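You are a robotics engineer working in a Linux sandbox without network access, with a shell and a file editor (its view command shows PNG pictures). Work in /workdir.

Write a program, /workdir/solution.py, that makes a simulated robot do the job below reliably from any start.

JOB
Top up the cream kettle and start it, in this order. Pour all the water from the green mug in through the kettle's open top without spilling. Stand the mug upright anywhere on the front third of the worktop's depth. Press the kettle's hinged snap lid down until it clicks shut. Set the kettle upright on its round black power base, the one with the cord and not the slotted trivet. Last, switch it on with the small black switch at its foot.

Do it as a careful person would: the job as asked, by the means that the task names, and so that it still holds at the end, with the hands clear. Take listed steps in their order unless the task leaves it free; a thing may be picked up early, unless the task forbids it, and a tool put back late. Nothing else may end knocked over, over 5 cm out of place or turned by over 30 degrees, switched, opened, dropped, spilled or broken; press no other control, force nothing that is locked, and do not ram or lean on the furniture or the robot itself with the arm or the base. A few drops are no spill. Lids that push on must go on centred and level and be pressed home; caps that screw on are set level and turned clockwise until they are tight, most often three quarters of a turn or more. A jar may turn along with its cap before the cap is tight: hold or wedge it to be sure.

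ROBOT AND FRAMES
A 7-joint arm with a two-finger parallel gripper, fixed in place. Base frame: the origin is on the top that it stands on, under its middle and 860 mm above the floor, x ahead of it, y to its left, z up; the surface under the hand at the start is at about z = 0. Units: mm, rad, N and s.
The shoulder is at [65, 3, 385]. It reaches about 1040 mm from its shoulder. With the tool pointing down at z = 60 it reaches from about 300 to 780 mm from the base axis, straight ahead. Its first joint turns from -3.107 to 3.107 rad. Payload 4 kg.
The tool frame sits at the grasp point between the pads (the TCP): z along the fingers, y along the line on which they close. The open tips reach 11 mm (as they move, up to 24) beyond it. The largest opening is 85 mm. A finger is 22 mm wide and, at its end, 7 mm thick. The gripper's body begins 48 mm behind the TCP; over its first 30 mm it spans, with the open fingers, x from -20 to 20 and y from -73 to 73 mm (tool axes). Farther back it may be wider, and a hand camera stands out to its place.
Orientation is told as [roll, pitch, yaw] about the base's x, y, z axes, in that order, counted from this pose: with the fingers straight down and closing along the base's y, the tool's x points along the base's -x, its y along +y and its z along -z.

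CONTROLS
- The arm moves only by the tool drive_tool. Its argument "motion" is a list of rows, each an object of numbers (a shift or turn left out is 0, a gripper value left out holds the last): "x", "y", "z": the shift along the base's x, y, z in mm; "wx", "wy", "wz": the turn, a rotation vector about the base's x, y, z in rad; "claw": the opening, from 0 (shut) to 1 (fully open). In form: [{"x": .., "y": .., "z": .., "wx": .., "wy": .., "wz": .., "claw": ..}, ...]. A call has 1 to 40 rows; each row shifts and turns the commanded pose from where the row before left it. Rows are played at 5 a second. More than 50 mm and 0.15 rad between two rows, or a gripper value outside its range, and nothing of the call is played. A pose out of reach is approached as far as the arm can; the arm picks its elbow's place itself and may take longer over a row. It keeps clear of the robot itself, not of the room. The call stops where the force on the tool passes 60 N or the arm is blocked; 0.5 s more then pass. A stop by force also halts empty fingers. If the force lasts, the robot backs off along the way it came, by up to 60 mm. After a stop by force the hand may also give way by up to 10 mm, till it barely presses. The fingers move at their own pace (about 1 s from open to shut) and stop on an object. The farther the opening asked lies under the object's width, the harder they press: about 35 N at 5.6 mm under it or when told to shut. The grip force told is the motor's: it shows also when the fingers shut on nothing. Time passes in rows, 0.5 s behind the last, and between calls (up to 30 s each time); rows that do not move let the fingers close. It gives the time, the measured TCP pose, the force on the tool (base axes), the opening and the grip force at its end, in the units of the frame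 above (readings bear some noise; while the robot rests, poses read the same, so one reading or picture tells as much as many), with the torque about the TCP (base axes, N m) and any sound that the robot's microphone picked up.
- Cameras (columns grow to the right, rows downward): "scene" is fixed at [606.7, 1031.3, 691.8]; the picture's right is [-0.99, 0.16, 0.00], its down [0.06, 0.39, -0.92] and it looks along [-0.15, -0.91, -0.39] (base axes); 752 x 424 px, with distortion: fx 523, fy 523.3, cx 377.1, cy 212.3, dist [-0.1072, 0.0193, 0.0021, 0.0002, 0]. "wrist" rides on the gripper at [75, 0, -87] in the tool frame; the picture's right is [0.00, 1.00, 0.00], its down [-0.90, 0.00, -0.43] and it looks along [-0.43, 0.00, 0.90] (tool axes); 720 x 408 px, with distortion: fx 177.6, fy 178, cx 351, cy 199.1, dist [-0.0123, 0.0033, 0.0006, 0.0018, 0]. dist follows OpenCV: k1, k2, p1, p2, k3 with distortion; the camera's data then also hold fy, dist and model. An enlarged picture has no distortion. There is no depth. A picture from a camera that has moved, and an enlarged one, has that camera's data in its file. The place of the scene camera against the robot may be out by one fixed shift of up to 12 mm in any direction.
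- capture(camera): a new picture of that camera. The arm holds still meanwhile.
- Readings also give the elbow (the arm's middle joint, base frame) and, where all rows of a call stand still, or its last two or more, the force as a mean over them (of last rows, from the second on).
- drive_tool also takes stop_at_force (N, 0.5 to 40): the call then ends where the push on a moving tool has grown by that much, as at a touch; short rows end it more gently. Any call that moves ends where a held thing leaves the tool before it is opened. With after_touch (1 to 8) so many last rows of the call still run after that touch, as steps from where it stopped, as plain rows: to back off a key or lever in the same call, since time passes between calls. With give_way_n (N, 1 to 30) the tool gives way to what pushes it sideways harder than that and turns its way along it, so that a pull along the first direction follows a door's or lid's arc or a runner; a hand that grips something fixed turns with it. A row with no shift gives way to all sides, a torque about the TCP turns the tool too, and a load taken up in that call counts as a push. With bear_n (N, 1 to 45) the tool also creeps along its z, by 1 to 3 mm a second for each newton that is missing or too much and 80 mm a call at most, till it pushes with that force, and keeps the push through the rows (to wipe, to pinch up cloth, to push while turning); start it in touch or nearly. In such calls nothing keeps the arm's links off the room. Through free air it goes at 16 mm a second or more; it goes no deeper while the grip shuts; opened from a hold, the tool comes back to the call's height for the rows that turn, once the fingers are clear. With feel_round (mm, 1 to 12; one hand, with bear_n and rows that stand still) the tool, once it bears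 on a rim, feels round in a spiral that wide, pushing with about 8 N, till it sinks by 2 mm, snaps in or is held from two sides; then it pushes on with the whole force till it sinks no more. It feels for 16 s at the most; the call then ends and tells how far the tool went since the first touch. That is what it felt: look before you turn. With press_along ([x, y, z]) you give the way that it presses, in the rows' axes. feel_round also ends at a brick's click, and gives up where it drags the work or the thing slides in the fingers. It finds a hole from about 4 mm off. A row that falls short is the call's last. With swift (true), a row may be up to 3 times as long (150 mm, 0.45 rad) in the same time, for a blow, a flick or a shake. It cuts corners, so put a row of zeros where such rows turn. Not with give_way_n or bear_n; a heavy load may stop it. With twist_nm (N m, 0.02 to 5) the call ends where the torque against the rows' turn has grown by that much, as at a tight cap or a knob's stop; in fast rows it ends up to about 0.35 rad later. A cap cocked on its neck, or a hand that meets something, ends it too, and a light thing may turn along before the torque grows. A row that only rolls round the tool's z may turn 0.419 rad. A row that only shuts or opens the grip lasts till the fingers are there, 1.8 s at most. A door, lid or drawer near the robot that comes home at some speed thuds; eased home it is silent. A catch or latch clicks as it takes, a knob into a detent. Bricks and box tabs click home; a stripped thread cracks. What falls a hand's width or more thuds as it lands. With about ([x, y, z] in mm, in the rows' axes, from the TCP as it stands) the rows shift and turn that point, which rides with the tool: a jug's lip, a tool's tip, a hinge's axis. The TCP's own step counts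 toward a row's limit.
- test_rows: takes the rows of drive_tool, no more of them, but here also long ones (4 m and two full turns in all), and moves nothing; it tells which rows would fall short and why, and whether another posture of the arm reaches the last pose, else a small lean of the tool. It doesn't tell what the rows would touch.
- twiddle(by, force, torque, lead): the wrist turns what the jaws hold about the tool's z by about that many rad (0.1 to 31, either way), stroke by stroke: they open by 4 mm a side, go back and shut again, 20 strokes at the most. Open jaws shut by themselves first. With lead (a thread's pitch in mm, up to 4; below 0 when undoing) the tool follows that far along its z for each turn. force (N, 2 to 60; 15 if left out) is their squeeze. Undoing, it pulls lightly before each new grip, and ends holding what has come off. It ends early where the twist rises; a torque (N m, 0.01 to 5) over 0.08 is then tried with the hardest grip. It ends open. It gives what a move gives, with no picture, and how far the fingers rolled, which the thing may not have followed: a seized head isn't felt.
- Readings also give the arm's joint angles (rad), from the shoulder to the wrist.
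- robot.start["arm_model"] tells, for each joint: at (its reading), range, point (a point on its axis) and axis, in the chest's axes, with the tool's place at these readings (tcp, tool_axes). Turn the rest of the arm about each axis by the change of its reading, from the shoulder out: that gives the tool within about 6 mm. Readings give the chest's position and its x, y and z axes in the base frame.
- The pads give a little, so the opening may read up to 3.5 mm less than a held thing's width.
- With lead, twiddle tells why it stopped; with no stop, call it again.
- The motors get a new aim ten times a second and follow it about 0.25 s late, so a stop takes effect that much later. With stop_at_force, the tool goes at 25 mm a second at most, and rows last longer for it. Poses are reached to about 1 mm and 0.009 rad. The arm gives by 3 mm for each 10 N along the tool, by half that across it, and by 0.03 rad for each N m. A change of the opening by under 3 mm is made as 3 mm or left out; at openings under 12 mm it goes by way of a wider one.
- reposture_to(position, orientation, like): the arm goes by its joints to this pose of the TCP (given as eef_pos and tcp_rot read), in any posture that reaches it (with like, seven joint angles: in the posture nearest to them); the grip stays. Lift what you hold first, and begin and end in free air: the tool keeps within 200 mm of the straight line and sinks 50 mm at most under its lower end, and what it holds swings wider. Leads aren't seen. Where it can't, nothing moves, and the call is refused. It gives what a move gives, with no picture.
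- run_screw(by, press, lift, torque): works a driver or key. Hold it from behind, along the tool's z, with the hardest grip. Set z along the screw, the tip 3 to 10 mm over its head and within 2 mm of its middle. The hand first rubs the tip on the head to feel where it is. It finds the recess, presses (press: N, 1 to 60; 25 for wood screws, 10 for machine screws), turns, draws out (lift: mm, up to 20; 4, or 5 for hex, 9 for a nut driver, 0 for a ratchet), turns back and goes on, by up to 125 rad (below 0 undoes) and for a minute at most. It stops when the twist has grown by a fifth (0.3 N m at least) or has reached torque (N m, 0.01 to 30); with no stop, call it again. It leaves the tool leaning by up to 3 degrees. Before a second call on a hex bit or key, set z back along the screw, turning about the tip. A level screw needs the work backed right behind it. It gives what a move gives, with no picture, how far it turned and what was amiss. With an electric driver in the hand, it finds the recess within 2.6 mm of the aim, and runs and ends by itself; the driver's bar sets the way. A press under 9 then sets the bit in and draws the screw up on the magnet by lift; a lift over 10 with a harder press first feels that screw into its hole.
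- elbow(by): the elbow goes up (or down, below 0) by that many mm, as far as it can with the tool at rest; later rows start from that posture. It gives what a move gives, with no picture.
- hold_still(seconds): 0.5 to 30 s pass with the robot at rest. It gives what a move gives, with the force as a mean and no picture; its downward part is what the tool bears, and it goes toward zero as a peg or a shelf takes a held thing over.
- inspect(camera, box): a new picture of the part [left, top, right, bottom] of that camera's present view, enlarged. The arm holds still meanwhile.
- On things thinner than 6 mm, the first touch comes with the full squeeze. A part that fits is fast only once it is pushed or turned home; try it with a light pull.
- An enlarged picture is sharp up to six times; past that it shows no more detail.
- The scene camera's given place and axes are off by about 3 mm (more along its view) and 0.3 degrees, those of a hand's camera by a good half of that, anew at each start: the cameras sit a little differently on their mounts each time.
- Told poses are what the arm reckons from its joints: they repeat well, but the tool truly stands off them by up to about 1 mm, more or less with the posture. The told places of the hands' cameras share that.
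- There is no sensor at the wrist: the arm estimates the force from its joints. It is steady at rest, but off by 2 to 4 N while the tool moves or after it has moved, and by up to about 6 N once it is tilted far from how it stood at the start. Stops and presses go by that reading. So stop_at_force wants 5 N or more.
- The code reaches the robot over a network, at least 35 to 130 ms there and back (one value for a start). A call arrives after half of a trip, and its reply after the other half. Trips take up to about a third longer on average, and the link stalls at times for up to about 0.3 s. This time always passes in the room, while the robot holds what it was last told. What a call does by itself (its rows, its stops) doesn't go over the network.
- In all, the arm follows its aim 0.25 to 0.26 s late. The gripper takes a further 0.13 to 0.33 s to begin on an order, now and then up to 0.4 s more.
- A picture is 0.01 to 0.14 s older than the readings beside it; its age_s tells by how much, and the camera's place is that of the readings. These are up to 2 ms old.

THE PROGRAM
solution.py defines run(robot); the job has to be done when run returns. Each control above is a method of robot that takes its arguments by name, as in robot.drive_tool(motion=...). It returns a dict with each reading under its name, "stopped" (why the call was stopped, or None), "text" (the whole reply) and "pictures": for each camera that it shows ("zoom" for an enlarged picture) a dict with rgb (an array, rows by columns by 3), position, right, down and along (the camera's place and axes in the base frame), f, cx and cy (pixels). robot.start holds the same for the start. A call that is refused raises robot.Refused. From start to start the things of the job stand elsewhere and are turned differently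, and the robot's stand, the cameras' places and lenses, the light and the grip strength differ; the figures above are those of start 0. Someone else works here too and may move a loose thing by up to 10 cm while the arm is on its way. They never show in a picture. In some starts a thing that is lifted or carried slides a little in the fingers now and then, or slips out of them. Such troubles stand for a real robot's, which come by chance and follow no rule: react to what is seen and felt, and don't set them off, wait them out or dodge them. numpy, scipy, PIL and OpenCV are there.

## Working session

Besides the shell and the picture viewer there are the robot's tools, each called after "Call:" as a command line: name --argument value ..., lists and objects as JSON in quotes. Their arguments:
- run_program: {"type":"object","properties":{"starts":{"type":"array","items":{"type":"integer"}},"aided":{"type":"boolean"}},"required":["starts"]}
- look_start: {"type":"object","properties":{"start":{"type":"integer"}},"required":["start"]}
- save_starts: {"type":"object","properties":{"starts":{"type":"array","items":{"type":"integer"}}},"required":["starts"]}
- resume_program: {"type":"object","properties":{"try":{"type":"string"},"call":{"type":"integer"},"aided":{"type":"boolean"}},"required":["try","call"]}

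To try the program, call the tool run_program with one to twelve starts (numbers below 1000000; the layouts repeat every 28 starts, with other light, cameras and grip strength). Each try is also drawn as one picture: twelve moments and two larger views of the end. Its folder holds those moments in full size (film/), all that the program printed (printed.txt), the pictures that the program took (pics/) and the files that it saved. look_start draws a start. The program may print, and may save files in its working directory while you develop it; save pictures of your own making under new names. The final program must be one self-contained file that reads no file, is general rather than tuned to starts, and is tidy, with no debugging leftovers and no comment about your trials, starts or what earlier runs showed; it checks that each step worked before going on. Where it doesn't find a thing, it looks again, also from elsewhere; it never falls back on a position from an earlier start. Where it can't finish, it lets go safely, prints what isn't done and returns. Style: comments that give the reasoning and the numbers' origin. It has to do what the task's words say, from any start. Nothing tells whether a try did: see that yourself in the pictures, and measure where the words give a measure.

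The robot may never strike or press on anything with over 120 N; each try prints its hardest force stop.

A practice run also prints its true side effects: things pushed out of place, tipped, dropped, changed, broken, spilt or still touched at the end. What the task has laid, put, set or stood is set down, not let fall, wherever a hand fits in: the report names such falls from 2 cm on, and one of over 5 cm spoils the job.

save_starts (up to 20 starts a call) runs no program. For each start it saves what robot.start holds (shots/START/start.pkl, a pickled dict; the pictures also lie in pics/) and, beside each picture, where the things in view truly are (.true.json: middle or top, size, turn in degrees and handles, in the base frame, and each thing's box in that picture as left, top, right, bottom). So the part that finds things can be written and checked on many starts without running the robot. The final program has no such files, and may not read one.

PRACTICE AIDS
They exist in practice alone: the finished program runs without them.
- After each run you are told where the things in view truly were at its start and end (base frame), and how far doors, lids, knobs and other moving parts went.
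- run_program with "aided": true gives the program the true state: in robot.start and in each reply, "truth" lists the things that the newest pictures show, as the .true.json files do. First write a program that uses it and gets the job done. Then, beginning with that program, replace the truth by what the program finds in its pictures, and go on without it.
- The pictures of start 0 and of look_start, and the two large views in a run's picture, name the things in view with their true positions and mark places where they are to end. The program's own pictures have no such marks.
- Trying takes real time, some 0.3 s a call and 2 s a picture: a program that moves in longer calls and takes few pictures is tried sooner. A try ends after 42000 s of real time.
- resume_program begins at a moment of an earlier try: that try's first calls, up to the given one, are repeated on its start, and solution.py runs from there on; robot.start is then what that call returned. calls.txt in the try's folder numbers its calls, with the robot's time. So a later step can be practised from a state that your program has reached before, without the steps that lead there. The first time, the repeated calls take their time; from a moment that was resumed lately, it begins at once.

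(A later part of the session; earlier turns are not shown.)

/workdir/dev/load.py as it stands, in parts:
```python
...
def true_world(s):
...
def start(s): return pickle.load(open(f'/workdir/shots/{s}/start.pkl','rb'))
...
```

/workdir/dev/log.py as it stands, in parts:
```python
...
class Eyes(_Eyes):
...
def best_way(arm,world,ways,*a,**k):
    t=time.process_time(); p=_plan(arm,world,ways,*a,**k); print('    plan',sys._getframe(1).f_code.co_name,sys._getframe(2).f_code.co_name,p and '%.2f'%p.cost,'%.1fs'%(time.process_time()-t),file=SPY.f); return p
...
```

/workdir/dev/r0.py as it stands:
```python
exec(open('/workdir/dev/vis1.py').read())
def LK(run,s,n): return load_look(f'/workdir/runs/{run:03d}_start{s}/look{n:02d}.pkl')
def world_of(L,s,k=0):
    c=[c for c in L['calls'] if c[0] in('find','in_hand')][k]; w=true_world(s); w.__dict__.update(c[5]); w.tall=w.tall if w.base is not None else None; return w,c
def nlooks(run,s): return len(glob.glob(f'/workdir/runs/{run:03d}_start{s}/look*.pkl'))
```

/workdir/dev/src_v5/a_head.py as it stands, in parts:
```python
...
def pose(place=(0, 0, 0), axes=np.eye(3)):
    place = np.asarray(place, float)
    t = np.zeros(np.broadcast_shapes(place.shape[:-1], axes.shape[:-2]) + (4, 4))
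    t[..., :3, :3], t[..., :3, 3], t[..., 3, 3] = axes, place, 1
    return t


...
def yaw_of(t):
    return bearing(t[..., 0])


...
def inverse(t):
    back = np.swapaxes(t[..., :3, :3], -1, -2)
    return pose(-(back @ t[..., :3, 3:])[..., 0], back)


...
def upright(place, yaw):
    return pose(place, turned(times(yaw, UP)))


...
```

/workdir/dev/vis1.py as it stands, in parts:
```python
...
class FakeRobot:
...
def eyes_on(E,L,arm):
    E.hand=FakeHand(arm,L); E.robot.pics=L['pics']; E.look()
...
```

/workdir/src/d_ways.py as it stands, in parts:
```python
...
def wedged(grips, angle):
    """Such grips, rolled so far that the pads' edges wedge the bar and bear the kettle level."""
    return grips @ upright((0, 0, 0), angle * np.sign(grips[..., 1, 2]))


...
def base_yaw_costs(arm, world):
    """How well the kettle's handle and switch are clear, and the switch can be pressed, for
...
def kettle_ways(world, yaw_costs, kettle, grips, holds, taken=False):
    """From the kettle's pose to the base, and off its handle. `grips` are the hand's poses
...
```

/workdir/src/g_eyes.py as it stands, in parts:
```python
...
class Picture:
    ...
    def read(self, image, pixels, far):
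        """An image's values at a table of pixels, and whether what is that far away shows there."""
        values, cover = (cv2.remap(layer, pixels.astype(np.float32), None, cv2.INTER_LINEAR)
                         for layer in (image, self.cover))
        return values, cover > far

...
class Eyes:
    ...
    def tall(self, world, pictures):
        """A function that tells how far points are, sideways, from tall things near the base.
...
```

```bash
cd /workdir && cat > dev/t32.py <<'EOF'
exec(open('/workdir/dev/r0.py').read())
s=657; arm=Arm(start(13)); W=true_world(13)
L=LK(52,s,7); E=Eyes(FakeRobot(),None); E.__dict__.update(L['state']); E.mounts=list(E.mounts); eyes_on(E,LK(52,s,6),arm); A=E.pictures[0]; eyes_on(E,L,arm)
w,c=world_of(L,s); w.base=c[4]; w.lid=0; w.tall=E.tall(w,[A,E.pictures[0]]); w.kettle=upright([694,-21,0],-142*DEG); b0=w.base
holds=wedged(WRENCH_GRIPS,28*DEG)
for dx,dy in ((0,0),(0,15),(0,25),(0,35),(-15,25),(15,25),(15,35)):
    w.base=pose([dx,dy,0])@b0; yc=base_yaw_costs(arm,w); p=best_way(arm,w,kettle_ways(w,yc,w.kettle,WRENCH_GRIPS,holds),patience=40)
    print(dx,dy,(BASE_YAWS[np.isfinite(yc)]/DEG).round().astype(int).tolist(),p and (round(p.cost,2),round(yaw_of(p.paths[-1][0]@inverse(inverse(w.kettle)@p.paths[1][-1]))/DEG)))
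EOF
export OMP_NUM_THREADS=1 OPENBLAS_NUM_THREADS=1; python3 dev/t32.py
```

```text
0 0 [0, 5, 10, 15, 20, 25, 30, 35, 40, 45, 50, 55, 60, 65, 70, 75, 80, 85, 90, 95, 100, 105, 110, 115, 120, 125, 130, 135, 140, 145, 150, 155, 160, 165, 170, 175, 180, 185, 190, 195, 200, 205, 210, 215, 220, 225, 250, 255, 260, 265, 270, 275, 280, 285, 290, 295, 300, 305, 310, 315, 320, 325, 330, 335, 340, 345, 350, 355] None
0 15 [0, 5, 10, 15, 20, 25, 30, 35, 40, 45, 50, 55, 60, 65, 70, 75, 80, 85, 90, 95, 100, 105, 110, 115, 120, 125, 130, 135, 140, 145, 150, 155, 160, 165, 170, 175, 180, 185, 190, 195, 200, 205, 210, 215, 220, 225, 255, 260, 265, 270, 275, 280, 285, 290, 295, 300, 305, 310, 315, 320, 325, 330, 335, 340, 345, 350, 355] None
0 25 [0, 5, 10, 15, 20, 25, 30, 35, 40, 45, 50, 55, 60, 65, 70, 75, 80, 85, 90, 95, 100, 105, 110, 115, 120, 125, 130, 135, 140, 145, 150, 155, 160, 165, 170, 175, 180, 185, 190, 195, 200, 205, 210, 215, 220, 225, 255, 260, 265, 270, 275, 280, 285, 290, 295, 300, 305, 310, 315, 320, 325, 330, 335, 340, 345, 350, 355] None
0 35 [0, 5, 10, 15, 20, 25, 30, 35, 40, 45, 50, 55, 60, 65, 70, 75, 80, 85, 90, 95, 100, 105, 110, 115, 120, 125, 130, 135, 140, 145, 150, 155, 160, 165, 170, 175, 180, 185, 190, 195, 200, 205, 210, 215, 220, 225, 255, 260, 265, 270, 275, 280, 285, 290, 310, 315, 320, 325, 330, 335, 340, 345, 350, 355] None
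-15 25 [0, 5, 10, 15, 20, 25, 30, 35, 40, 45, 50, 55, 60, 65, 70, 75, 80, 85, 90, 95, 100, 105, 110, 115, 120, 125, 130, 135, 140, 145, 150, 155, 160, 165, 170, 175, 180, 185, 190, 195, 200, 205, 210, 215, 220, 225, 230, 255, 260, 265, 270, 275, 280, 285, 290, 295, 300, 305, 310, 315, 320, 325, 330, 335, 340, 345, 350, 355] None
15 25 [0, 5, 10, 15, 20, 25, 30, 35, 40, 45, 50, 55, 60, 65, 70, 75, 80, 85, 90, 95, 100, 105, 110, 115, 120, 125, 130, 135, 140, 145, 150, 155, 160, 165, 170, 175, 180, 185, 190, 195, 200, 205, 210, 215, 250, 255, 260, 265, 270, 275, 280, 300, 305, 310, 315, 320, 325, 330, 335, 340, 345, 350, 355] None
15 35 [0, 5, 10, 15, 20, 25, 30, 35, 40, 45, 50, 55, 60, 65, 70, 75, 80, 85, 90, 95, 100, 105, 110, 115, 120, 125, 130, 135, 140, 145, 150, 155, 160, 165, 170, 175, 180, 185, 190, 195, 200, 205, 210, 215, 220, 255, 260, 265, 270, 275, 280, 305, 310, 315, 320, 325, 330, 335, 340, 345, 350, 355] None
```

```bash
cd /workdir && ls && wc -l src/*.py && cat dev/mk.sh dev/clean.sh && cat src/a_head.py src/b_shapes.py src/c_arm.py
```

```text
__pycache__
dev
pics
runs
shots
solution.py
src
start0
view
  146 src/a_head.py
  240 src/b_shapes.py
  244 src/c_arm.py
  331 src/d_ways.py
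   69 src/e_hand.py
   66 src/f_models.py
  435 src/g_eyes.py
  444 src/h_job.py
 1975 total
#!/bin/bash
cd /workdir; for f in src/?_*.py dev/x_common.py dev/$1; do cat $f; echo; echo; done > solution.py
#!/bin/bash
cd /workdir; python3 - <<'PY'
import glob,re
s="\n\n\n".join(open(f).read().strip("\n") for f in sorted(glob.glob("src/?_*.py")))+"\n"
s=re.sub(r"\n *self\.(score|match|other) = [^\n=]*\n","\n",s)
s=s.replace("still = self.match = ","still = ")
open("solution.py","w").write(s)
PY
"""Top up the kettle from the mug, shut its lid, set it on its base and switch it on.

The program finds the worktop's corner, the mug, the kettle and the base by fitting
their shapes to its pictures. For each step it lists many ways to do it, plays them
through on a model of the arm and the room, and takes the one with the most room to
spare. It looks again just before each touch and checks each step after it.

Units are mm, rad and N. A pose is a 4 x 4 matrix in the base frame; most functions
take stacks of poses or points, so that many ways are weighed at once.
"""
from collections import namedtuple
from contextlib import suppress
from functools import cache
from itertools import product

import cv2
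import numpy as np
from scipy import ndimage
from scipy.sparse.csgraph import dijkstra
from scipy.spatial.transform import Rotation

EX, EY, UP = np.eye(3)
DEG = np.pi / 180
RANDOM = np.random.default_rng(0)


class Trouble(Exception):
    """A step can't go on as it was planned."""


# ---------------------------------------------------------------- poses

def unit(v):
    v = np.asarray(v, float)
    return v / np.maximum(np.linalg.norm(v, axis=-1, keepdims=True), 1e-12)


def times(amount, v):
    """Vectors v scaled by a stack of amounts."""
    return np.asarray(amount, float)[..., None] * v


def heading(angle):
    return times(np.cos(angle), EX) + times(np.sin(angle), EY)


def bearing(v):
    return np.arctan2(v[..., 1], v[..., 0])


def wrapped(angle):
    return (angle + np.pi) % (2 * np.pi) - np.pi


def turned(v):
    """The matrix of a rotation vector (Rodrigues)."""
    v = np.asarray(v, float)
    half = np.linalg.norm(v, axis=-1)[..., None, None] / (2 * np.pi)
    k = np.cross(np.eye(3), v[..., None, :])
    return np.eye(3) + np.sinc(2 * half) * k + 0.5 * np.sinc(half) ** 2 * (k @ k)


def turn_vector(r):
    """The rotation vector of a matrix, for turns short of a half turn."""
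    sine = (r - np.swapaxes(r, -1, -2))[..., [2, 0, 1], [1, 2, 0]] / 2
    cosine = (np.trace(r, axis1=-2, axis2=-1) - 1) / 2
    return times(np.arctan2(np.linalg.norm(sine, axis=-1), cosine), unit(sine))


def pose(place=(0, 0, 0), axes=np.eye(3)):
    place = np.asarray(place, float)
    t = np.zeros(np.broadcast_shapes(place.shape[:-1], axes.shape[:-2]) + (4, 4))
    t[..., :3, :3], t[..., :3, 3], t[..., 3, 3] = axes, place, 1
    return t


def place_of(t):
    return t[..., :3, 3]


def yaw_of(t):
    return bearing(t[..., 0])


def tilt_of(t):
    return np.arccos(np.clip(t[..., 2, 2], -1, 1))


def inverse(t):
    back = np.swapaxes(t[..., :3, :3], -1, -2)
    return pose(-(back @ t[..., :3, 3:])[..., 0], back)


def carried(t, points):
    """Points (..., n, 3) of a frame t, told in the frame that t is told in."""
    return points @ np.swapaxes(t[..., :3, :3], -1, -2) + t[..., None, :3, 3]


def upright(place, yaw):
    return pose(place, turned(times(yaw, UP)))


def aimed(place, z, x):
    """A pose with its z along z and its x as near to x as can be."""
    z = unit(z)
    y = unit(np.cross(z, x))
    return pose(place, np.stack(np.broadcast_arrays(np.cross(y, z), y, z), -1))


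def about(point, v):
    """The motion that turns by the rotation vector v about a point."""
    return pose(point, turned(v)) @ pose(-np.asarray(point, float))


def raised(t, by):
    return pose(times(by, UP)) @ t


def backed(t, by):
    """A tool pose drawn back along the fingers."""
    return t @ pose(times(by, -UP))


def gap_between(a, b):
    """The shift and the turn that lead from pose a to pose b."""
    return (place_of(b) - place_of(a),
            turn_vector(b[..., :3, :3] @ np.swapaxes(a[..., :3, :3], -1, -2)))


def part_way(a, b, share):
    shift, turn = gap_between(a, b)
    return pose(place_of(a) + times(share, shift), turned(times(share, turn)) @ a[..., :3, :3])


def chain(*keys, steps=1):
    """Stacks of key poses joined to paths (ways, poses, 4, 4), in straight steps."""
    keys = np.broadcast_arrays(*[k.reshape(-1, 4, 4) for k in keys])
    path = [part_way(a, b, (i + 1) / steps) for a, b in zip(keys, keys[1:]) for i in range(steps)]
    return np.stack([keys[0]] + path, 1)


def choices(*options):
    """All combinations of the options, as one array for each."""
    return np.array(list(product(*options)), float).T


# ---------------------------------------------------------------- shapes
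# The sizes of the things and the furniture were measured in enlarged pictures. A thing's
# frame is at the middle of its foot, with z up and x toward its handle.

MUG_RADIUS, MUG_HEIGHT = 39.0, 95.0
MUG_HANDLE = np.array([[38, 0, 78.7], [55, 0, 82], [69, 0, 72], [73, 0, 55], [67, 0, 37],
                       [55, 0, 23.7], [38, 0, 21]])  # the middle line of its loop
MUG_HANDLE_RADIUS = 5.5

KETTLE_HEIGHT, KETTLE_FOOT, KETTLE_RIM = 196.0, 78.0, 62.0  # height, radii
KETTLE_HANDLE = np.array([[60, 0, 177.4], [101, 0, 180.3], [115.6, 0, 172.5], [121.8, 0, 157],
                          [127, 0, 71], [120.4, 0, 52], [106, 0, 41.7], [73, 0, 36]])
KETTLE_HANDLE_RADIUS = 12.0
SPOUT = np.array([[-54, 0, 170], [-69, 0, 188]], float)
HINGE = np.array([61.5, 0, 199])
LID_OPEN, LID_AJAR = 82 * DEG, 3 * DEG  # standing open; lying on its catch
LID_RADIUS, LID_FRONT = 61.0, -46.0  # a disc with its front cut off for the spout
KNOB, KNOB_RADIUS = np.array([-13, 0, 230.0]), 13.0  # the middle of its top, lid shut
SWITCH_YAW = -60 * DEG
SWITCH_PIVOT, SWITCH_TRAVEL = np.array([72, 0, 22.0]), 14 * DEG
PADDLE_MIDDLE, PADDLE_HALF = np.array([111.5, 0, 22]), np.array([14, 13, 4.0])
PRESS_POINT = np.array([115, 0, 26.0])

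BASE_RADIUS, BASE_RIM, BASE_SEAT = 89.5, 23.0, 17.0  # radius, heights

# The room's frame is at the worktop's corner between its front edge and the side wall,
# with x along that edge toward the wall and y out to the front.
DEPTH = 750.0
CLUTTER, ROUND = 110.0, 35.0  # the height of the food behind the front third, and its rounding
FLAT = 18.0  # the height of the board and the trivet
FAR = 5000.0
ROOM_BOXES = np.array([
    [[20, -FAR, -FAR], [FAR, FAR, FAR]],  # side wall
    [[-FAR, -FAR, -FAR], [FAR, -755, FAR]],  # back wall
    [[-FAR, -FAR, 540], [-340, -570, 700]],  # shelf with what stands on it
    [[-490, -FAR, 410], [-450, -600, 560]],  # its bracket
    [[-322, -FAR, 20], [-274, -714, 185]],  # plug and hanging cord
    [[-65, 135, 195], [FAR, 700, 250]],  # towel rail
    [[-160, 220, 650], [FAR, 360, 890]],  # lamp
    [[-FAR, -FAR, 0], [-1050, -400, 280]],  # bottles
], float)
PLUG = np.array([-296, -722, 127.0])  # where the base's cord leaves it
UNSEEN = np.array([[-450, -300, 0], [0, 0, 310.0]])  # kept clear of till the kettle is found
STAND_BOXES = np.array([  # base frame
    [[-110, -135, 0], [135, 232, 102]],  # plate
    [[-102, 135, 0], [-22, 215, 760]],  # post
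    [[-100, 120, 750], [25, 230, 910]],  # its head
], float)


def to_box(p, low, high):
    d = np.maximum(low - p, p - high)
    return np.linalg.norm(np.maximum(d, 0), axis=-1) + np.minimum(d.max(-1), 0)


def to_slab(side, z, low, high):
    """Distance to an upright solid, from the distance to its side and the height."""
    ends = np.maximum(low - z, z - high)
    return (np.hypot(np.maximum(side, 0), np.maximum(ends, 0))
            + np.minimum(np.maximum(side, ends), 0))


def to_line(p, corners):
    best = np.inf
    for a, b in zip(corners, corners[1:]):
        share = np.clip((p - a) @ (b - a) / ((b - a) @ (b - a)), 0, 1)
        best = np.minimum(best, np.linalg.norm(p - a - times(share, b - a), axis=-1))
    return best


def ring(radius, z, count, middle=(0, 0, 0)):
    return radius * heading(np.arange(count) * 2 * np.pi / count) + z * UP + middle


def balls(points, radius):
    points = np.asarray(points, float).reshape(-1, 3)
    return np.column_stack([points, np.full(len(points), radius)])


def kettle_radius(z):
    return np.interp(z, [20, KETTLE_HEIGHT - 6], [KETTLE_FOOT, KETTLE_RIM])


def lid_frame(angle):
    return about(HINGE, times(angle, EY))


def switch_frame(angle=0.0):
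    return upright((0, 0, 0), SWITCH_YAW) @ about(SWITCH_PIVOT, times(angle, EY))


def to_mug(p):
    body = to_slab(np.hypot(p[..., 0], p[..., 1]) - MUG_RADIUS, p[..., 2], 0, MUG_HEIGHT)
    return np.minimum(body, to_line(p, MUG_HANDLE) - MUG_HANDLE_RADIUS)


def to_lid(p, angle):
    p = carried(inverse(lid_frame(angle)), p)
    side = np.maximum(np.hypot(p[..., 0], p[..., 1]) - LID_RADIUS, LID_FRONT - p[..., 0])
    dome = KETTLE_HEIGHT + 7 + np.clip(-0.3 * side, 0, 12)
    knob = np.hypot(p[..., 0] - KNOB[0], p[..., 1]) - KNOB_RADIUS
    return np.minimum(to_slab(side, p[..., 2], KETTLE_HEIGHT, dome),
                      to_slab(knob, p[..., 2], KNOB[2] - 11, KNOB[2]))


def to_kettle_body(p):
    side = np.hypot(p[..., 0], p[..., 1]) - kettle_radius(p[..., 2])
    return np.minimum.reduce([to_slab(side, p[..., 2], 0, KETTLE_HEIGHT), to_line(p, SPOUT) - 9,
                              to_line(p, KETTLE_HANDLE) - KETTLE_HANDLE_RADIUS])


def to_switch(p):
    p = carried(inverse(switch_frame()), p)
    return to_box(p, PADDLE_MIDDLE - PADDLE_HALF, PADDLE_MIDDLE + PADDLE_HALF)


# Balls (x, y, z, radius) that stand for a thing while it is carried.
MUG_BALLS = np.vstack([balls(ring(MUG_RADIUS - 5, z, 14), 5) for z in (4, 26, 48, 70, 91)]
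                      + [balls(MUG_HANDLE, MUG_HANDLE_RADIUS)])
KETTLE_JUTS = np.vstack([  # handle and switch
    balls(KETTLE_HANDLE[1:-1], KETTLE_HANDLE_RADIUS),
    balls(carried(switch_frame(), PADDLE_MIDDLE + [[9, -9, 0], [9, 9, 0]]), 5)])
KETTLE_BALLS = np.vstack([balls(ring(kettle_radius(z) - 12, z, 12), 12) for z in (12, 100, 190)]
                         + [KETTLE_JUTS, balls(SPOUT, 9), balls(KNOB, 10)])

FULL_OPENING = 85.0
FINGER_WIDTH = 22.0


def knuckle(opening):
    """(y, z) of a finger's joint: it swings on a link of 57.5 mm about (13, -77.5)."""
    y = opening / 2 + 7.7
    return np.array([y, -77.5 + np.sqrt(57.5 ** 2 - (y - 13) ** 2)])


def tip_reach(opening):
    """How far the tips stand beyond the TCP: 11 mm when open, 24 mm when shut."""
    return knuckle(opening)[1] + 44.5


def finger_balls(opening):
    joint = knuckle(opening)
    outer = joint + [18, -6.5]
    swing = np.arcsin((knuckle(FULL_OPENING)[0] - 13) / 57.5) - np.arcsin((joint[0] - 13) / 57.5)
    crank = np.array([30.6, -83.5]) + 31.7 * np.array([np.cos(swing - 0.12), np.sin(swing - 0.12)])
    parts = [(np.linspace([opening / 2 + 4, joint[1] + 11], [opening / 2 + 4, joint[1] + 40.5], 4),
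              7, 4),  # pad
             ([joint + [1, 12], joint + [8, 2]], 6, 7),  # its back
             (np.linspace(joint, [13, -77.5], 4)[:3], 12.5, 7),  # inner link
             (np.linspace(outer, crank, 4), 7, 7)]  # outer link
    return np.vstack([balls([(sx * x, sy * y, z) for y, z in line], radius)
                      for line, x, radius in parts for sx in (-1, 1) for sy in (-1, 1)])


PALM_BALLS = np.vstack([
    balls([(x, y, -58) for x in (-9, 9) for y in (-15, 0, 15)], 10),
    balls([(0, y, -78) for y in (-18, 18)], 21),
    balls([(0, 0, z) for z in (-112, -140, -170, -200, -235)], 42),  # the wrist's barrel
    balls([(-38, y, z) for y in (-10, 10) for z in (-90, -113)], 18),  # the box on its back
    balls([(82, 0, -99)], 24), balls([(56, 0, -116)], 11),  # camera and stalk
    balls([(57, y, -148) for y in (-25, 0, 25)], 27)])  # the housing behind them


def hand_balls(opening):
    return np.vstack([finger_balls(opening), PALM_BALLS])


def least_gap(distance, frames, parts):
    """How near balls that ride on each of the frames come to a shape."""
    return (distance(carried(frames, parts[..., :3])) - parts[..., 3]).min(-1)


class World:
    """Where things are known to be, and how far points are from them."""

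    def __init__(self):
        self.room = self.mug = self.kettle = self.base = None
        self.lid = LID_OPEN
        self.tall = None  # a function: how far points are, sideways, from tall things near the base

    def but(self, **changes):
        other = World()
        other.__dict__.update(self.__dict__, **changes)
        return other

    def plug(self):
        return carried(self.room, PLUG[None])[0]

    def on_front_third(self, thing, radius):
        return abs(place_of(inverse(self.room) @ thing)[1] + DEPTH / 6) < DEPTH / 6 - radius

    def to_kettle(self, p, skip):
        d = to_kettle_body(p)
        if "lid" not in skip:
            d = np.minimum(d, to_lid(p, self.lid))
        return d if "switch" in skip else np.minimum(d, to_switch(p))

    def to_clutter(self, p):
        """All behind the front third counts as taken, but for what was seen to be low. Around
        a mug or kettle that reaches into it, there is room as far back as that thing goes."""
        def to_back(q):
            return carried(inverse(self.room), q)[..., 1] + DEPTH / 3

        side = back = to_back(p)
        for thing, parts, around in ((self.mug, MUG_BALLS, 110), (self.kettle, KETTLE_BALLS, 170)):
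            if thing is not None:
                reach = np.clip(12 - least_gap(to_back, thing, parts), 0, 130)
                out = np.linalg.norm((p - place_of(thing))[..., :2], axis=-1)
                side = np.maximum(side, np.minimum(back + reach, around - out))
        low = to_slab(side, p[..., 2], -FAR, FLAT)
        if self.tall is not None:
            side = np.maximum(side, self.tall(p))
        return np.minimum(low, to_slab(side + ROUND, p[..., 2], -FAR, CLUTTER - ROUND) - ROUND)

    def distance(self, points, skip=()):
        p = points.reshape(-1, 3)
        d = np.full(len(p), 150.0)  # farther than this is all the same

        def meet(near, shape):
            d[near] = np.minimum(d[near], shape(p[near]))

        for boxes, at in ((STAND_BOXES, p), (ROOM_BOXES, carried(inverse(self.room), p))):
            for low, high in boxes:
                near = ((at > low - 150) & (at < high + 150)).all(-1)
                d[near] = np.minimum(d[near], to_box(at[near], low, high))
        if self.kettle is None:
            d = np.minimum(d, to_box(at, *UNSEEN))
        if "top" not in skip:
            d = np.minimum(d, to_slab(at[:, 1], p[:, 2], -FAR, 0))
        if "clutter" not in skip:
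            meet(p[:, 2] < CLUTTER + 150, self.to_clutter)
        for name, shape, reach in (("mug", to_mug, 180),
                                   ("kettle", lambda q: self.to_kettle(q, skip), 280)):
            frame = getattr(self, name)
            if frame is not None and name not in skip:
                near = np.linalg.norm(p - place_of(frame) - 0.5 * reach * UP, axis=-1) < reach
                meet(near, lambda q: shape(carried(inverse(frame), q)))
        return d.reshape(points.shape[:-1])


# ---------------------------------------------------------------- the arm and its plans

# The weights (N) of upper arm, forearm and hand in an arm of this build, how many joints bear
# each, and what the motors hold (N mm) by this reckoning. Beyond that the arm sinks.
LINK_WEIGHTS, BORNE_BY = [23.0, 16.0, 21.0], np.array([3, 5, 7, 7])
STRENGTH = np.array([36.0] * 4 + [8.3] * 3) * 1000


class Arm:
    """Kinematics from the arm's own model, for stacks of joint angles."""

    def __init__(self, start):
        model = start["arm_model"]
        chest = pose(start["chest position"], np.array(start["chest axes"]).T)
        self.at, self.limits = np.array(model["at"]), np.array(model["range"])
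        self.points = carried(chest, np.array(model["point"]))
        self.axes = unit(np.array(model["axis"]) @ chest[:3, :3].T)
        x, _, z = np.array(model["tool_axes"])
        self.tool = chest @ aimed(model["tcp"], z, x)
        self.shoulder = self.points[1]
        elbow, wrist = self.points[3], self.points[5]
        self.reach = np.linalg.norm(elbow - self.shoulder) + np.linalg.norm(wrist - elbow)
        self.wrist = carried(inverse(self.tool), wrist[None])

    def forward(self, q):
        """The tool's pose, and a point on each joint's axis with that axis."""
        turns = turned(times(q - self.at, self.axes))
        r, shift, points, axes = np.eye(3), np.zeros(q.shape[:-1] + (3,)), [], []
        for i in range(7):
            points.append(r @ self.points[i] + shift)
            r = r @ turns[..., i, :, :]
            axes.append(r @ self.axes[i])
            shift = points[-1] - r @ self.points[i]
        return pose(shift, r) @ self.tool, np.stack(points, -2), np.stack(axes, -2)

    def solve(self, q, goal, rounds):
        """Steps of least joint motion toward a pose, which is how the arm itself moves.
        Gives the angles and whether they reach the pose."""
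        for i in range(rounds + 1):
            tool, points, axes = self.forward(q)
            shift, turn = gap_between(tool, goal)
            miss = np.concatenate([shift / 1000, turn], -1)
            if i == rounds:
                return q, np.abs(miss).max(-1) < 0.002
            j = np.concatenate([np.cross(axes, place_of(tool)[..., None, :] - points) / 1000,
                                axes], -1)
            gram = np.swapaxes(j, -1, -2) @ j + 1e-5 * np.eye(6)
            step = (j @ np.linalg.solve(gram, miss[..., None]))[..., 0]
            step /= np.maximum(1, np.abs(step).max(-1, keepdims=True) / 0.5)
            q = np.clip(q + step, *self.limits.T)

    def postures(self, goals):
        """One posture for each goal, from a random elbow-up guess."""
        wrist = carried(goals, self.wrist)[:, 0] - self.shoulder
        swing = RANDOM.uniform(-1.45, 1.45, len(goals))
        q = np.array([0, 0.6, 0, 1.4, 0, 0.8, 0]) + RANDOM.uniform(-1, 1, (len(goals), 7)) * [
            0, 0.3, 0, 0.3, 2.0, 1.0, 2.6]
        q[:, 1] += 0.35 * swing ** 2
        q[:, 0], q[:, 2] = bearing(wrist) + 0.7 * swing, 1.2 * swing
        q, reached = self.solve(q, goals, 20)
        return q, reached & (q[:, 1] > -0.3)  # not those that reach over the back

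    def spare_angle(self, q):
        return np.minimum(q - self.limits[:, 0], self.limits[:, 1] - q).min(-1)

    def in_reach(self, tools):
        """A quick test by the wrist's distance; the folded elbow leaves it 245 mm out."""
        d = np.linalg.norm(carried(tools, self.wrist)[..., 0, :] - self.shoulder, axis=-1)
        return (d < self.reach - 8) & (d > 255)

    def strain(self, q, weight, centre):
        """The largest share of its strength that a motor needs for the arm and a load."""
        tool, points, axes = self.forward(q)
        shoulder, elbow, wrist = (points[..., i, :] for i in (1, 3, 5))
        lumps = (shoulder + 0.57 * (elbow - shoulder), elbow + 0.6 * (wrist - elbow),
                 wrist + 146 * tool[..., :3, 2], centre)
        torque = sum(times(w, np.arange(7) < joints) * np.cross(lump[..., None, :] - points, axes)[..., 2]
                     for lump, w, joints in zip(lumps, LINK_WEIGHTS + [weight], BORNE_BY))
        return (np.abs(torque) / STRENGTH).max(-1)

    def clearance(self, q, world):
        """How near the links come to the room, and the hand to the links."""
        tool, points, _ = self.forward(q)
        shoulder, elbow, wrist = (points[..., i, None, :] for i in (1, 3, 5))
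        upper = shoulder + times(np.linspace(0, 1, 6), elbow - shoulder)
        fore = elbow + times(np.linspace(0.2, 1, 5), wrist - elbow)
        # The links are 90 mm thick; the housings of their joints stand out sideways.
        radii = np.array([55, 58, 65, 70, 62, 55, 50, 52, 60])
        room = (world.distance(np.concatenate([upper[..., 2:, :], fore], -2)) - radii).min(-1)
        column = self.shoulder - times([0, 80, 160, 240], UP)
        own = np.concatenate([upper[..., 1:4, :], np.broadcast_to(column, q.shape[:-1] + (4, 3))], -2)
        hand = carried(tool, np.array([[0, 0, 0], [0, 0, -70], [40, 0, -125], [0, 0, -220.0]]))
        apart = np.linalg.norm(hand[..., None, :] - own[..., None, :, :], axis=-1).min((-1, -2))
        return np.minimum(room, apart - 130)


# A stretch of a plan: paths of the tool (ways, poses, 4, 4), the fingers' opening, the
# clearance that it needs, what the hand may touch, and what it carries as (its balls, its
# pose in the tool's frame for each way, what it may touch), and how much that weighs.
Leg = namedtuple("Leg", "path opening margin touch load weight", defaults=(15.0, (), None, 0.0))
Plan = namedtuple("Plan", "index paths posture cost")

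ARM_MARGIN = 12.0
JOINT_MARGIN = 0.16  # nearer to a joint's end the arm leaves the path of least motion


def spare_room(arm, world, legs, strict=1.0):
    """For each way, the least clearance that hand and load have beyond each leg's margin.
    The legs' ends come first, since most ways fail there."""
    spare = np.where(np.all([arm.in_reach(leg.path).all(1) for leg in legs], 0), np.inf, -1)
    for part, leg in product((np.s_[-1:], np.s_[:-1]), legs[::-1]):
        live = spare > 0
        path = leg.path[live, part]
        if not path.size:
            continue
        room = least_gap(lambda p: world.distance(p, leg.touch), path, hand_balls(leg.opening))
        if leg.load:
            parts, held, touch = leg.load
            path = path @ np.broadcast_to(held, (len(live), 4, 4))[live, None]
            room = np.minimum(room, least_gap(lambda p: world.distance(p, touch), path, parts))
        spare[live] = np.minimum(spare[live], room.min(-1) - strict * leg.margin)
    return spare


def arm_cost(arm, world, legs, ways, q, strict):
    """Follows these ways of the legs from the postures q. The cost grows as joints near their
    ends or their strength, as links near the room, and where joints must race; it is endless
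    where a way can't be gone."""
    path = np.concatenate([leg.path for leg in legs], 1)[ways]
    cost = np.full(len(q), np.inf)
    live, angles = np.arange(len(q)), q[:, None]
    for i in range(path.shape[1]):
        q, fine = arm.solve(angles[:, -1], path[live, i], 3)
        fine &= (arm.spare_angle(q) > strict * JOINT_MARGIN) & (np.abs(q - angles[:, -1]).max(1) < 0.7)
        live, angles = live[fine], np.concatenate([angles, q[:, None]], 1)[fine]
        if not len(live):
            return cost
    joints = arm.spare_angle(angles).min(1)
    race = np.abs(np.diff(angles, axis=1)).max((1, 2))
    angles = angles[:, 1:]
    room = arm.clearance(angles, world).min(1)
    weight = np.concatenate([np.full(leg.path.shape[1], leg.weight) for leg in legs])
    loads = np.concatenate([leg.path @ leg.load[1][..., None, :, :] if leg.load else leg.path
                            for leg in legs], 1)
    strain = arm.strain(angles, weight, place_of(loads[ways[live]] @ pose(60 * UP)))
    # A straight wrist whose hinge lies in the arm's plane is locked: to tip the tool a little
    # the whole elbow has to swing, and under a load that can overtax the shoulder.
    lock = np.maximum(0.7 - np.hypot(np.sin(angles[..., 5]), np.cos(angles[..., 4])), 0)
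    strain, lock = strain.max(1), (lock * strain).max(1)
    cost[live] = np.where((room > ARM_MARGIN) & (strain < 1.04 - 0.04 * strict), 0, np.inf) + (
        2 * np.maximum(0.45 - joints, 0) + np.maximum(50 - room, 0) / 60 + 12 * lock ** 2
        + 2 * np.maximum(race - 0.4, 0) + np.maximum((strain - 0.88) / 0.11, 0) ** 2)
    return cost


def best_way(arm, world, ways, posture=None, near=None, patience=16):
    """The cheapest way that hand and arm can go, or None. `ways` are their costs and a
    function that gives the legs of some of them. The way begins in the given posture, or
    else in the one that suits it best, with a small preference for those near to `near`."""
    cost, legs_of = ways
    order = np.argsort(cost + RANDOM.uniform(0, 0.05, len(cost)))[:np.isfinite(cost).sum()]
    # Once the arm is on a way, half the margins will do, since things have been measured anew.
    best, strict, roomy = (None, 1, 10) if posture is None else (None, 0.5, 18)
    while patience and len(order) and not (best and best.cost < cost[order[0]] + 0.2):
        pool, total = order[:0], np.zeros(0)
        while len(order) and len(pool) < 24:
            batch, order = order[:60], order[60:]
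            room = spare_room(arm, world, legs_of(batch), strict)
            pool = np.r_[pool, batch[room > 0]]
            total = np.r_[total, (cost[batch] + np.maximum(1 - room / roomy, 0) ** 2 * roomy / 25)[room > 0]]
        if not len(pool):
            break
        patience -= 1
        legs = legs_of(pool)
        if posture is None:
            tried = np.repeat(np.arange(len(pool)), max(8, 200 // len(pool)))
            q, fine = arm.postures(legs[0].path[tried, 0])
        else:
            tried = np.arange(len(pool))
            q, fine = arm.solve(np.tile(posture, (len(pool), 1)), legs[0].path[:, 0], 6)
        tried, q = tried[fine], q[fine]
        total = total[tried] + arm_cost(arm, world, legs, tried, q, strict)
        if near is not None:
            total += 0.02 * np.abs(q - near).sum(1)
        if total.min(initial=np.inf) < (best.cost if best else np.inf):
            i = np.argmin(total)
            best = Plan(pool[tried[i]], [leg.path[tried[i]] for leg in legs], q[i], total[i])
    return best


def find_route(arm, world, start, goal, opening):
    """Postures from start to goal with straight, clear joint moves between them. The stops
    to choose from are retreats from both ends, postures with the hand in the free air ahead,
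    and random ones between those. A move is only checked once the shortest route wants it."""
    hand, ends = hand_balls(opening), np.array([start, goal])

    def room(q):
        return np.minimum(arm.clearance(q, world), least_gap(world.distance, arm.forward(q)[0], hand))

    def clear(a, b):
        q = np.linspace(a, b, 2 + int(np.abs(a - b).sum() / 0.04))
        # 30 mm to spare, but near the route's ends, which may be closer to things.
        need = (end_room[:, None] - 4 + 40 * np.abs(q - ends[:, None]).max(-1)).min(0)
        return (room(q) > np.minimum(need, 30)).all()

    end_room = room(ends)
    if clear(start, goal):
        return ends
    end, up, back = choices([0, 1], [0, 70, 150, 260, 380], [0, 60, 120])
    retreats = ends[end.astype(int)]
    retreats = arm.solve(retreats, raised(backed(arm.forward(retreats)[0], back), up), 8)[0]
    retreats = retreats[room(retreats) > end_room[end.astype(int)]]
    # With the upper arm upright, the first and third joints can unwind against each other.
    shoulders = [(start[0] + by, 0, start[2] + by) for by in (-0.9, 0, 0.9)]
    ahead = np.array([[*shoulder, 1.45, q[4], np.clip(q[5], -1.4, 1.4), q[6]]
                      for shoulder in shoulders + [(0, 0, 0), (-0.5, 0.3, 0), (0.5, 0.3, 0)]
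                      for q in (start, ends.mean(0), goal)])
    for spread in (0.2, 0.4, 0.7, 1.0):
        a, b = (group[RANDOM.integers(0, len(group), 400)]
                for group in (np.vstack([ends, retreats]), np.vstack([ends, ahead])))
        stops = a + RANDOM.uniform(0, 1, (400, 1)) * (b - a)
        stops += RANDOM.normal(size=stops.shape) * RANDOM.uniform(0, spread, (400, 1))
        stops = np.vstack([ahead, stops])
        fine = (arm.spare_angle(stops) > JOINT_MARGIN) & (room(stops) > 42)
        stops = np.vstack([ends, retreats, stops[fine][:80]])
        length = np.linalg.norm((stops[:, None] - stops) * [1, 1, 0.7, 0.8, 0.5, 0.6, 0.3], axis=-1)
        length = length ** 1.3 + 0.25
        passed = set()
        for _ in range(400):
            total, before = dijkstra(length, indices=0, return_predecessors=True)
            if np.isinf(total[1]):
                break
            route = [1]
            while route[0]:
                route.insert(0, before[route[0]])
            for i, j in zip(route, route[1:]):
                if (i, j) not in passed and not clear(stops[i], stops[j]):
                    length[i, j] = length[j, i] = np.inf
                    length[[i, j]] += 0.04  # so that the search turns from stops that lead nowhere
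                    break
                passed.add((i, j))
            else:
                return stops[route]
    raise Trouble("there is no clear route for the arm")
```

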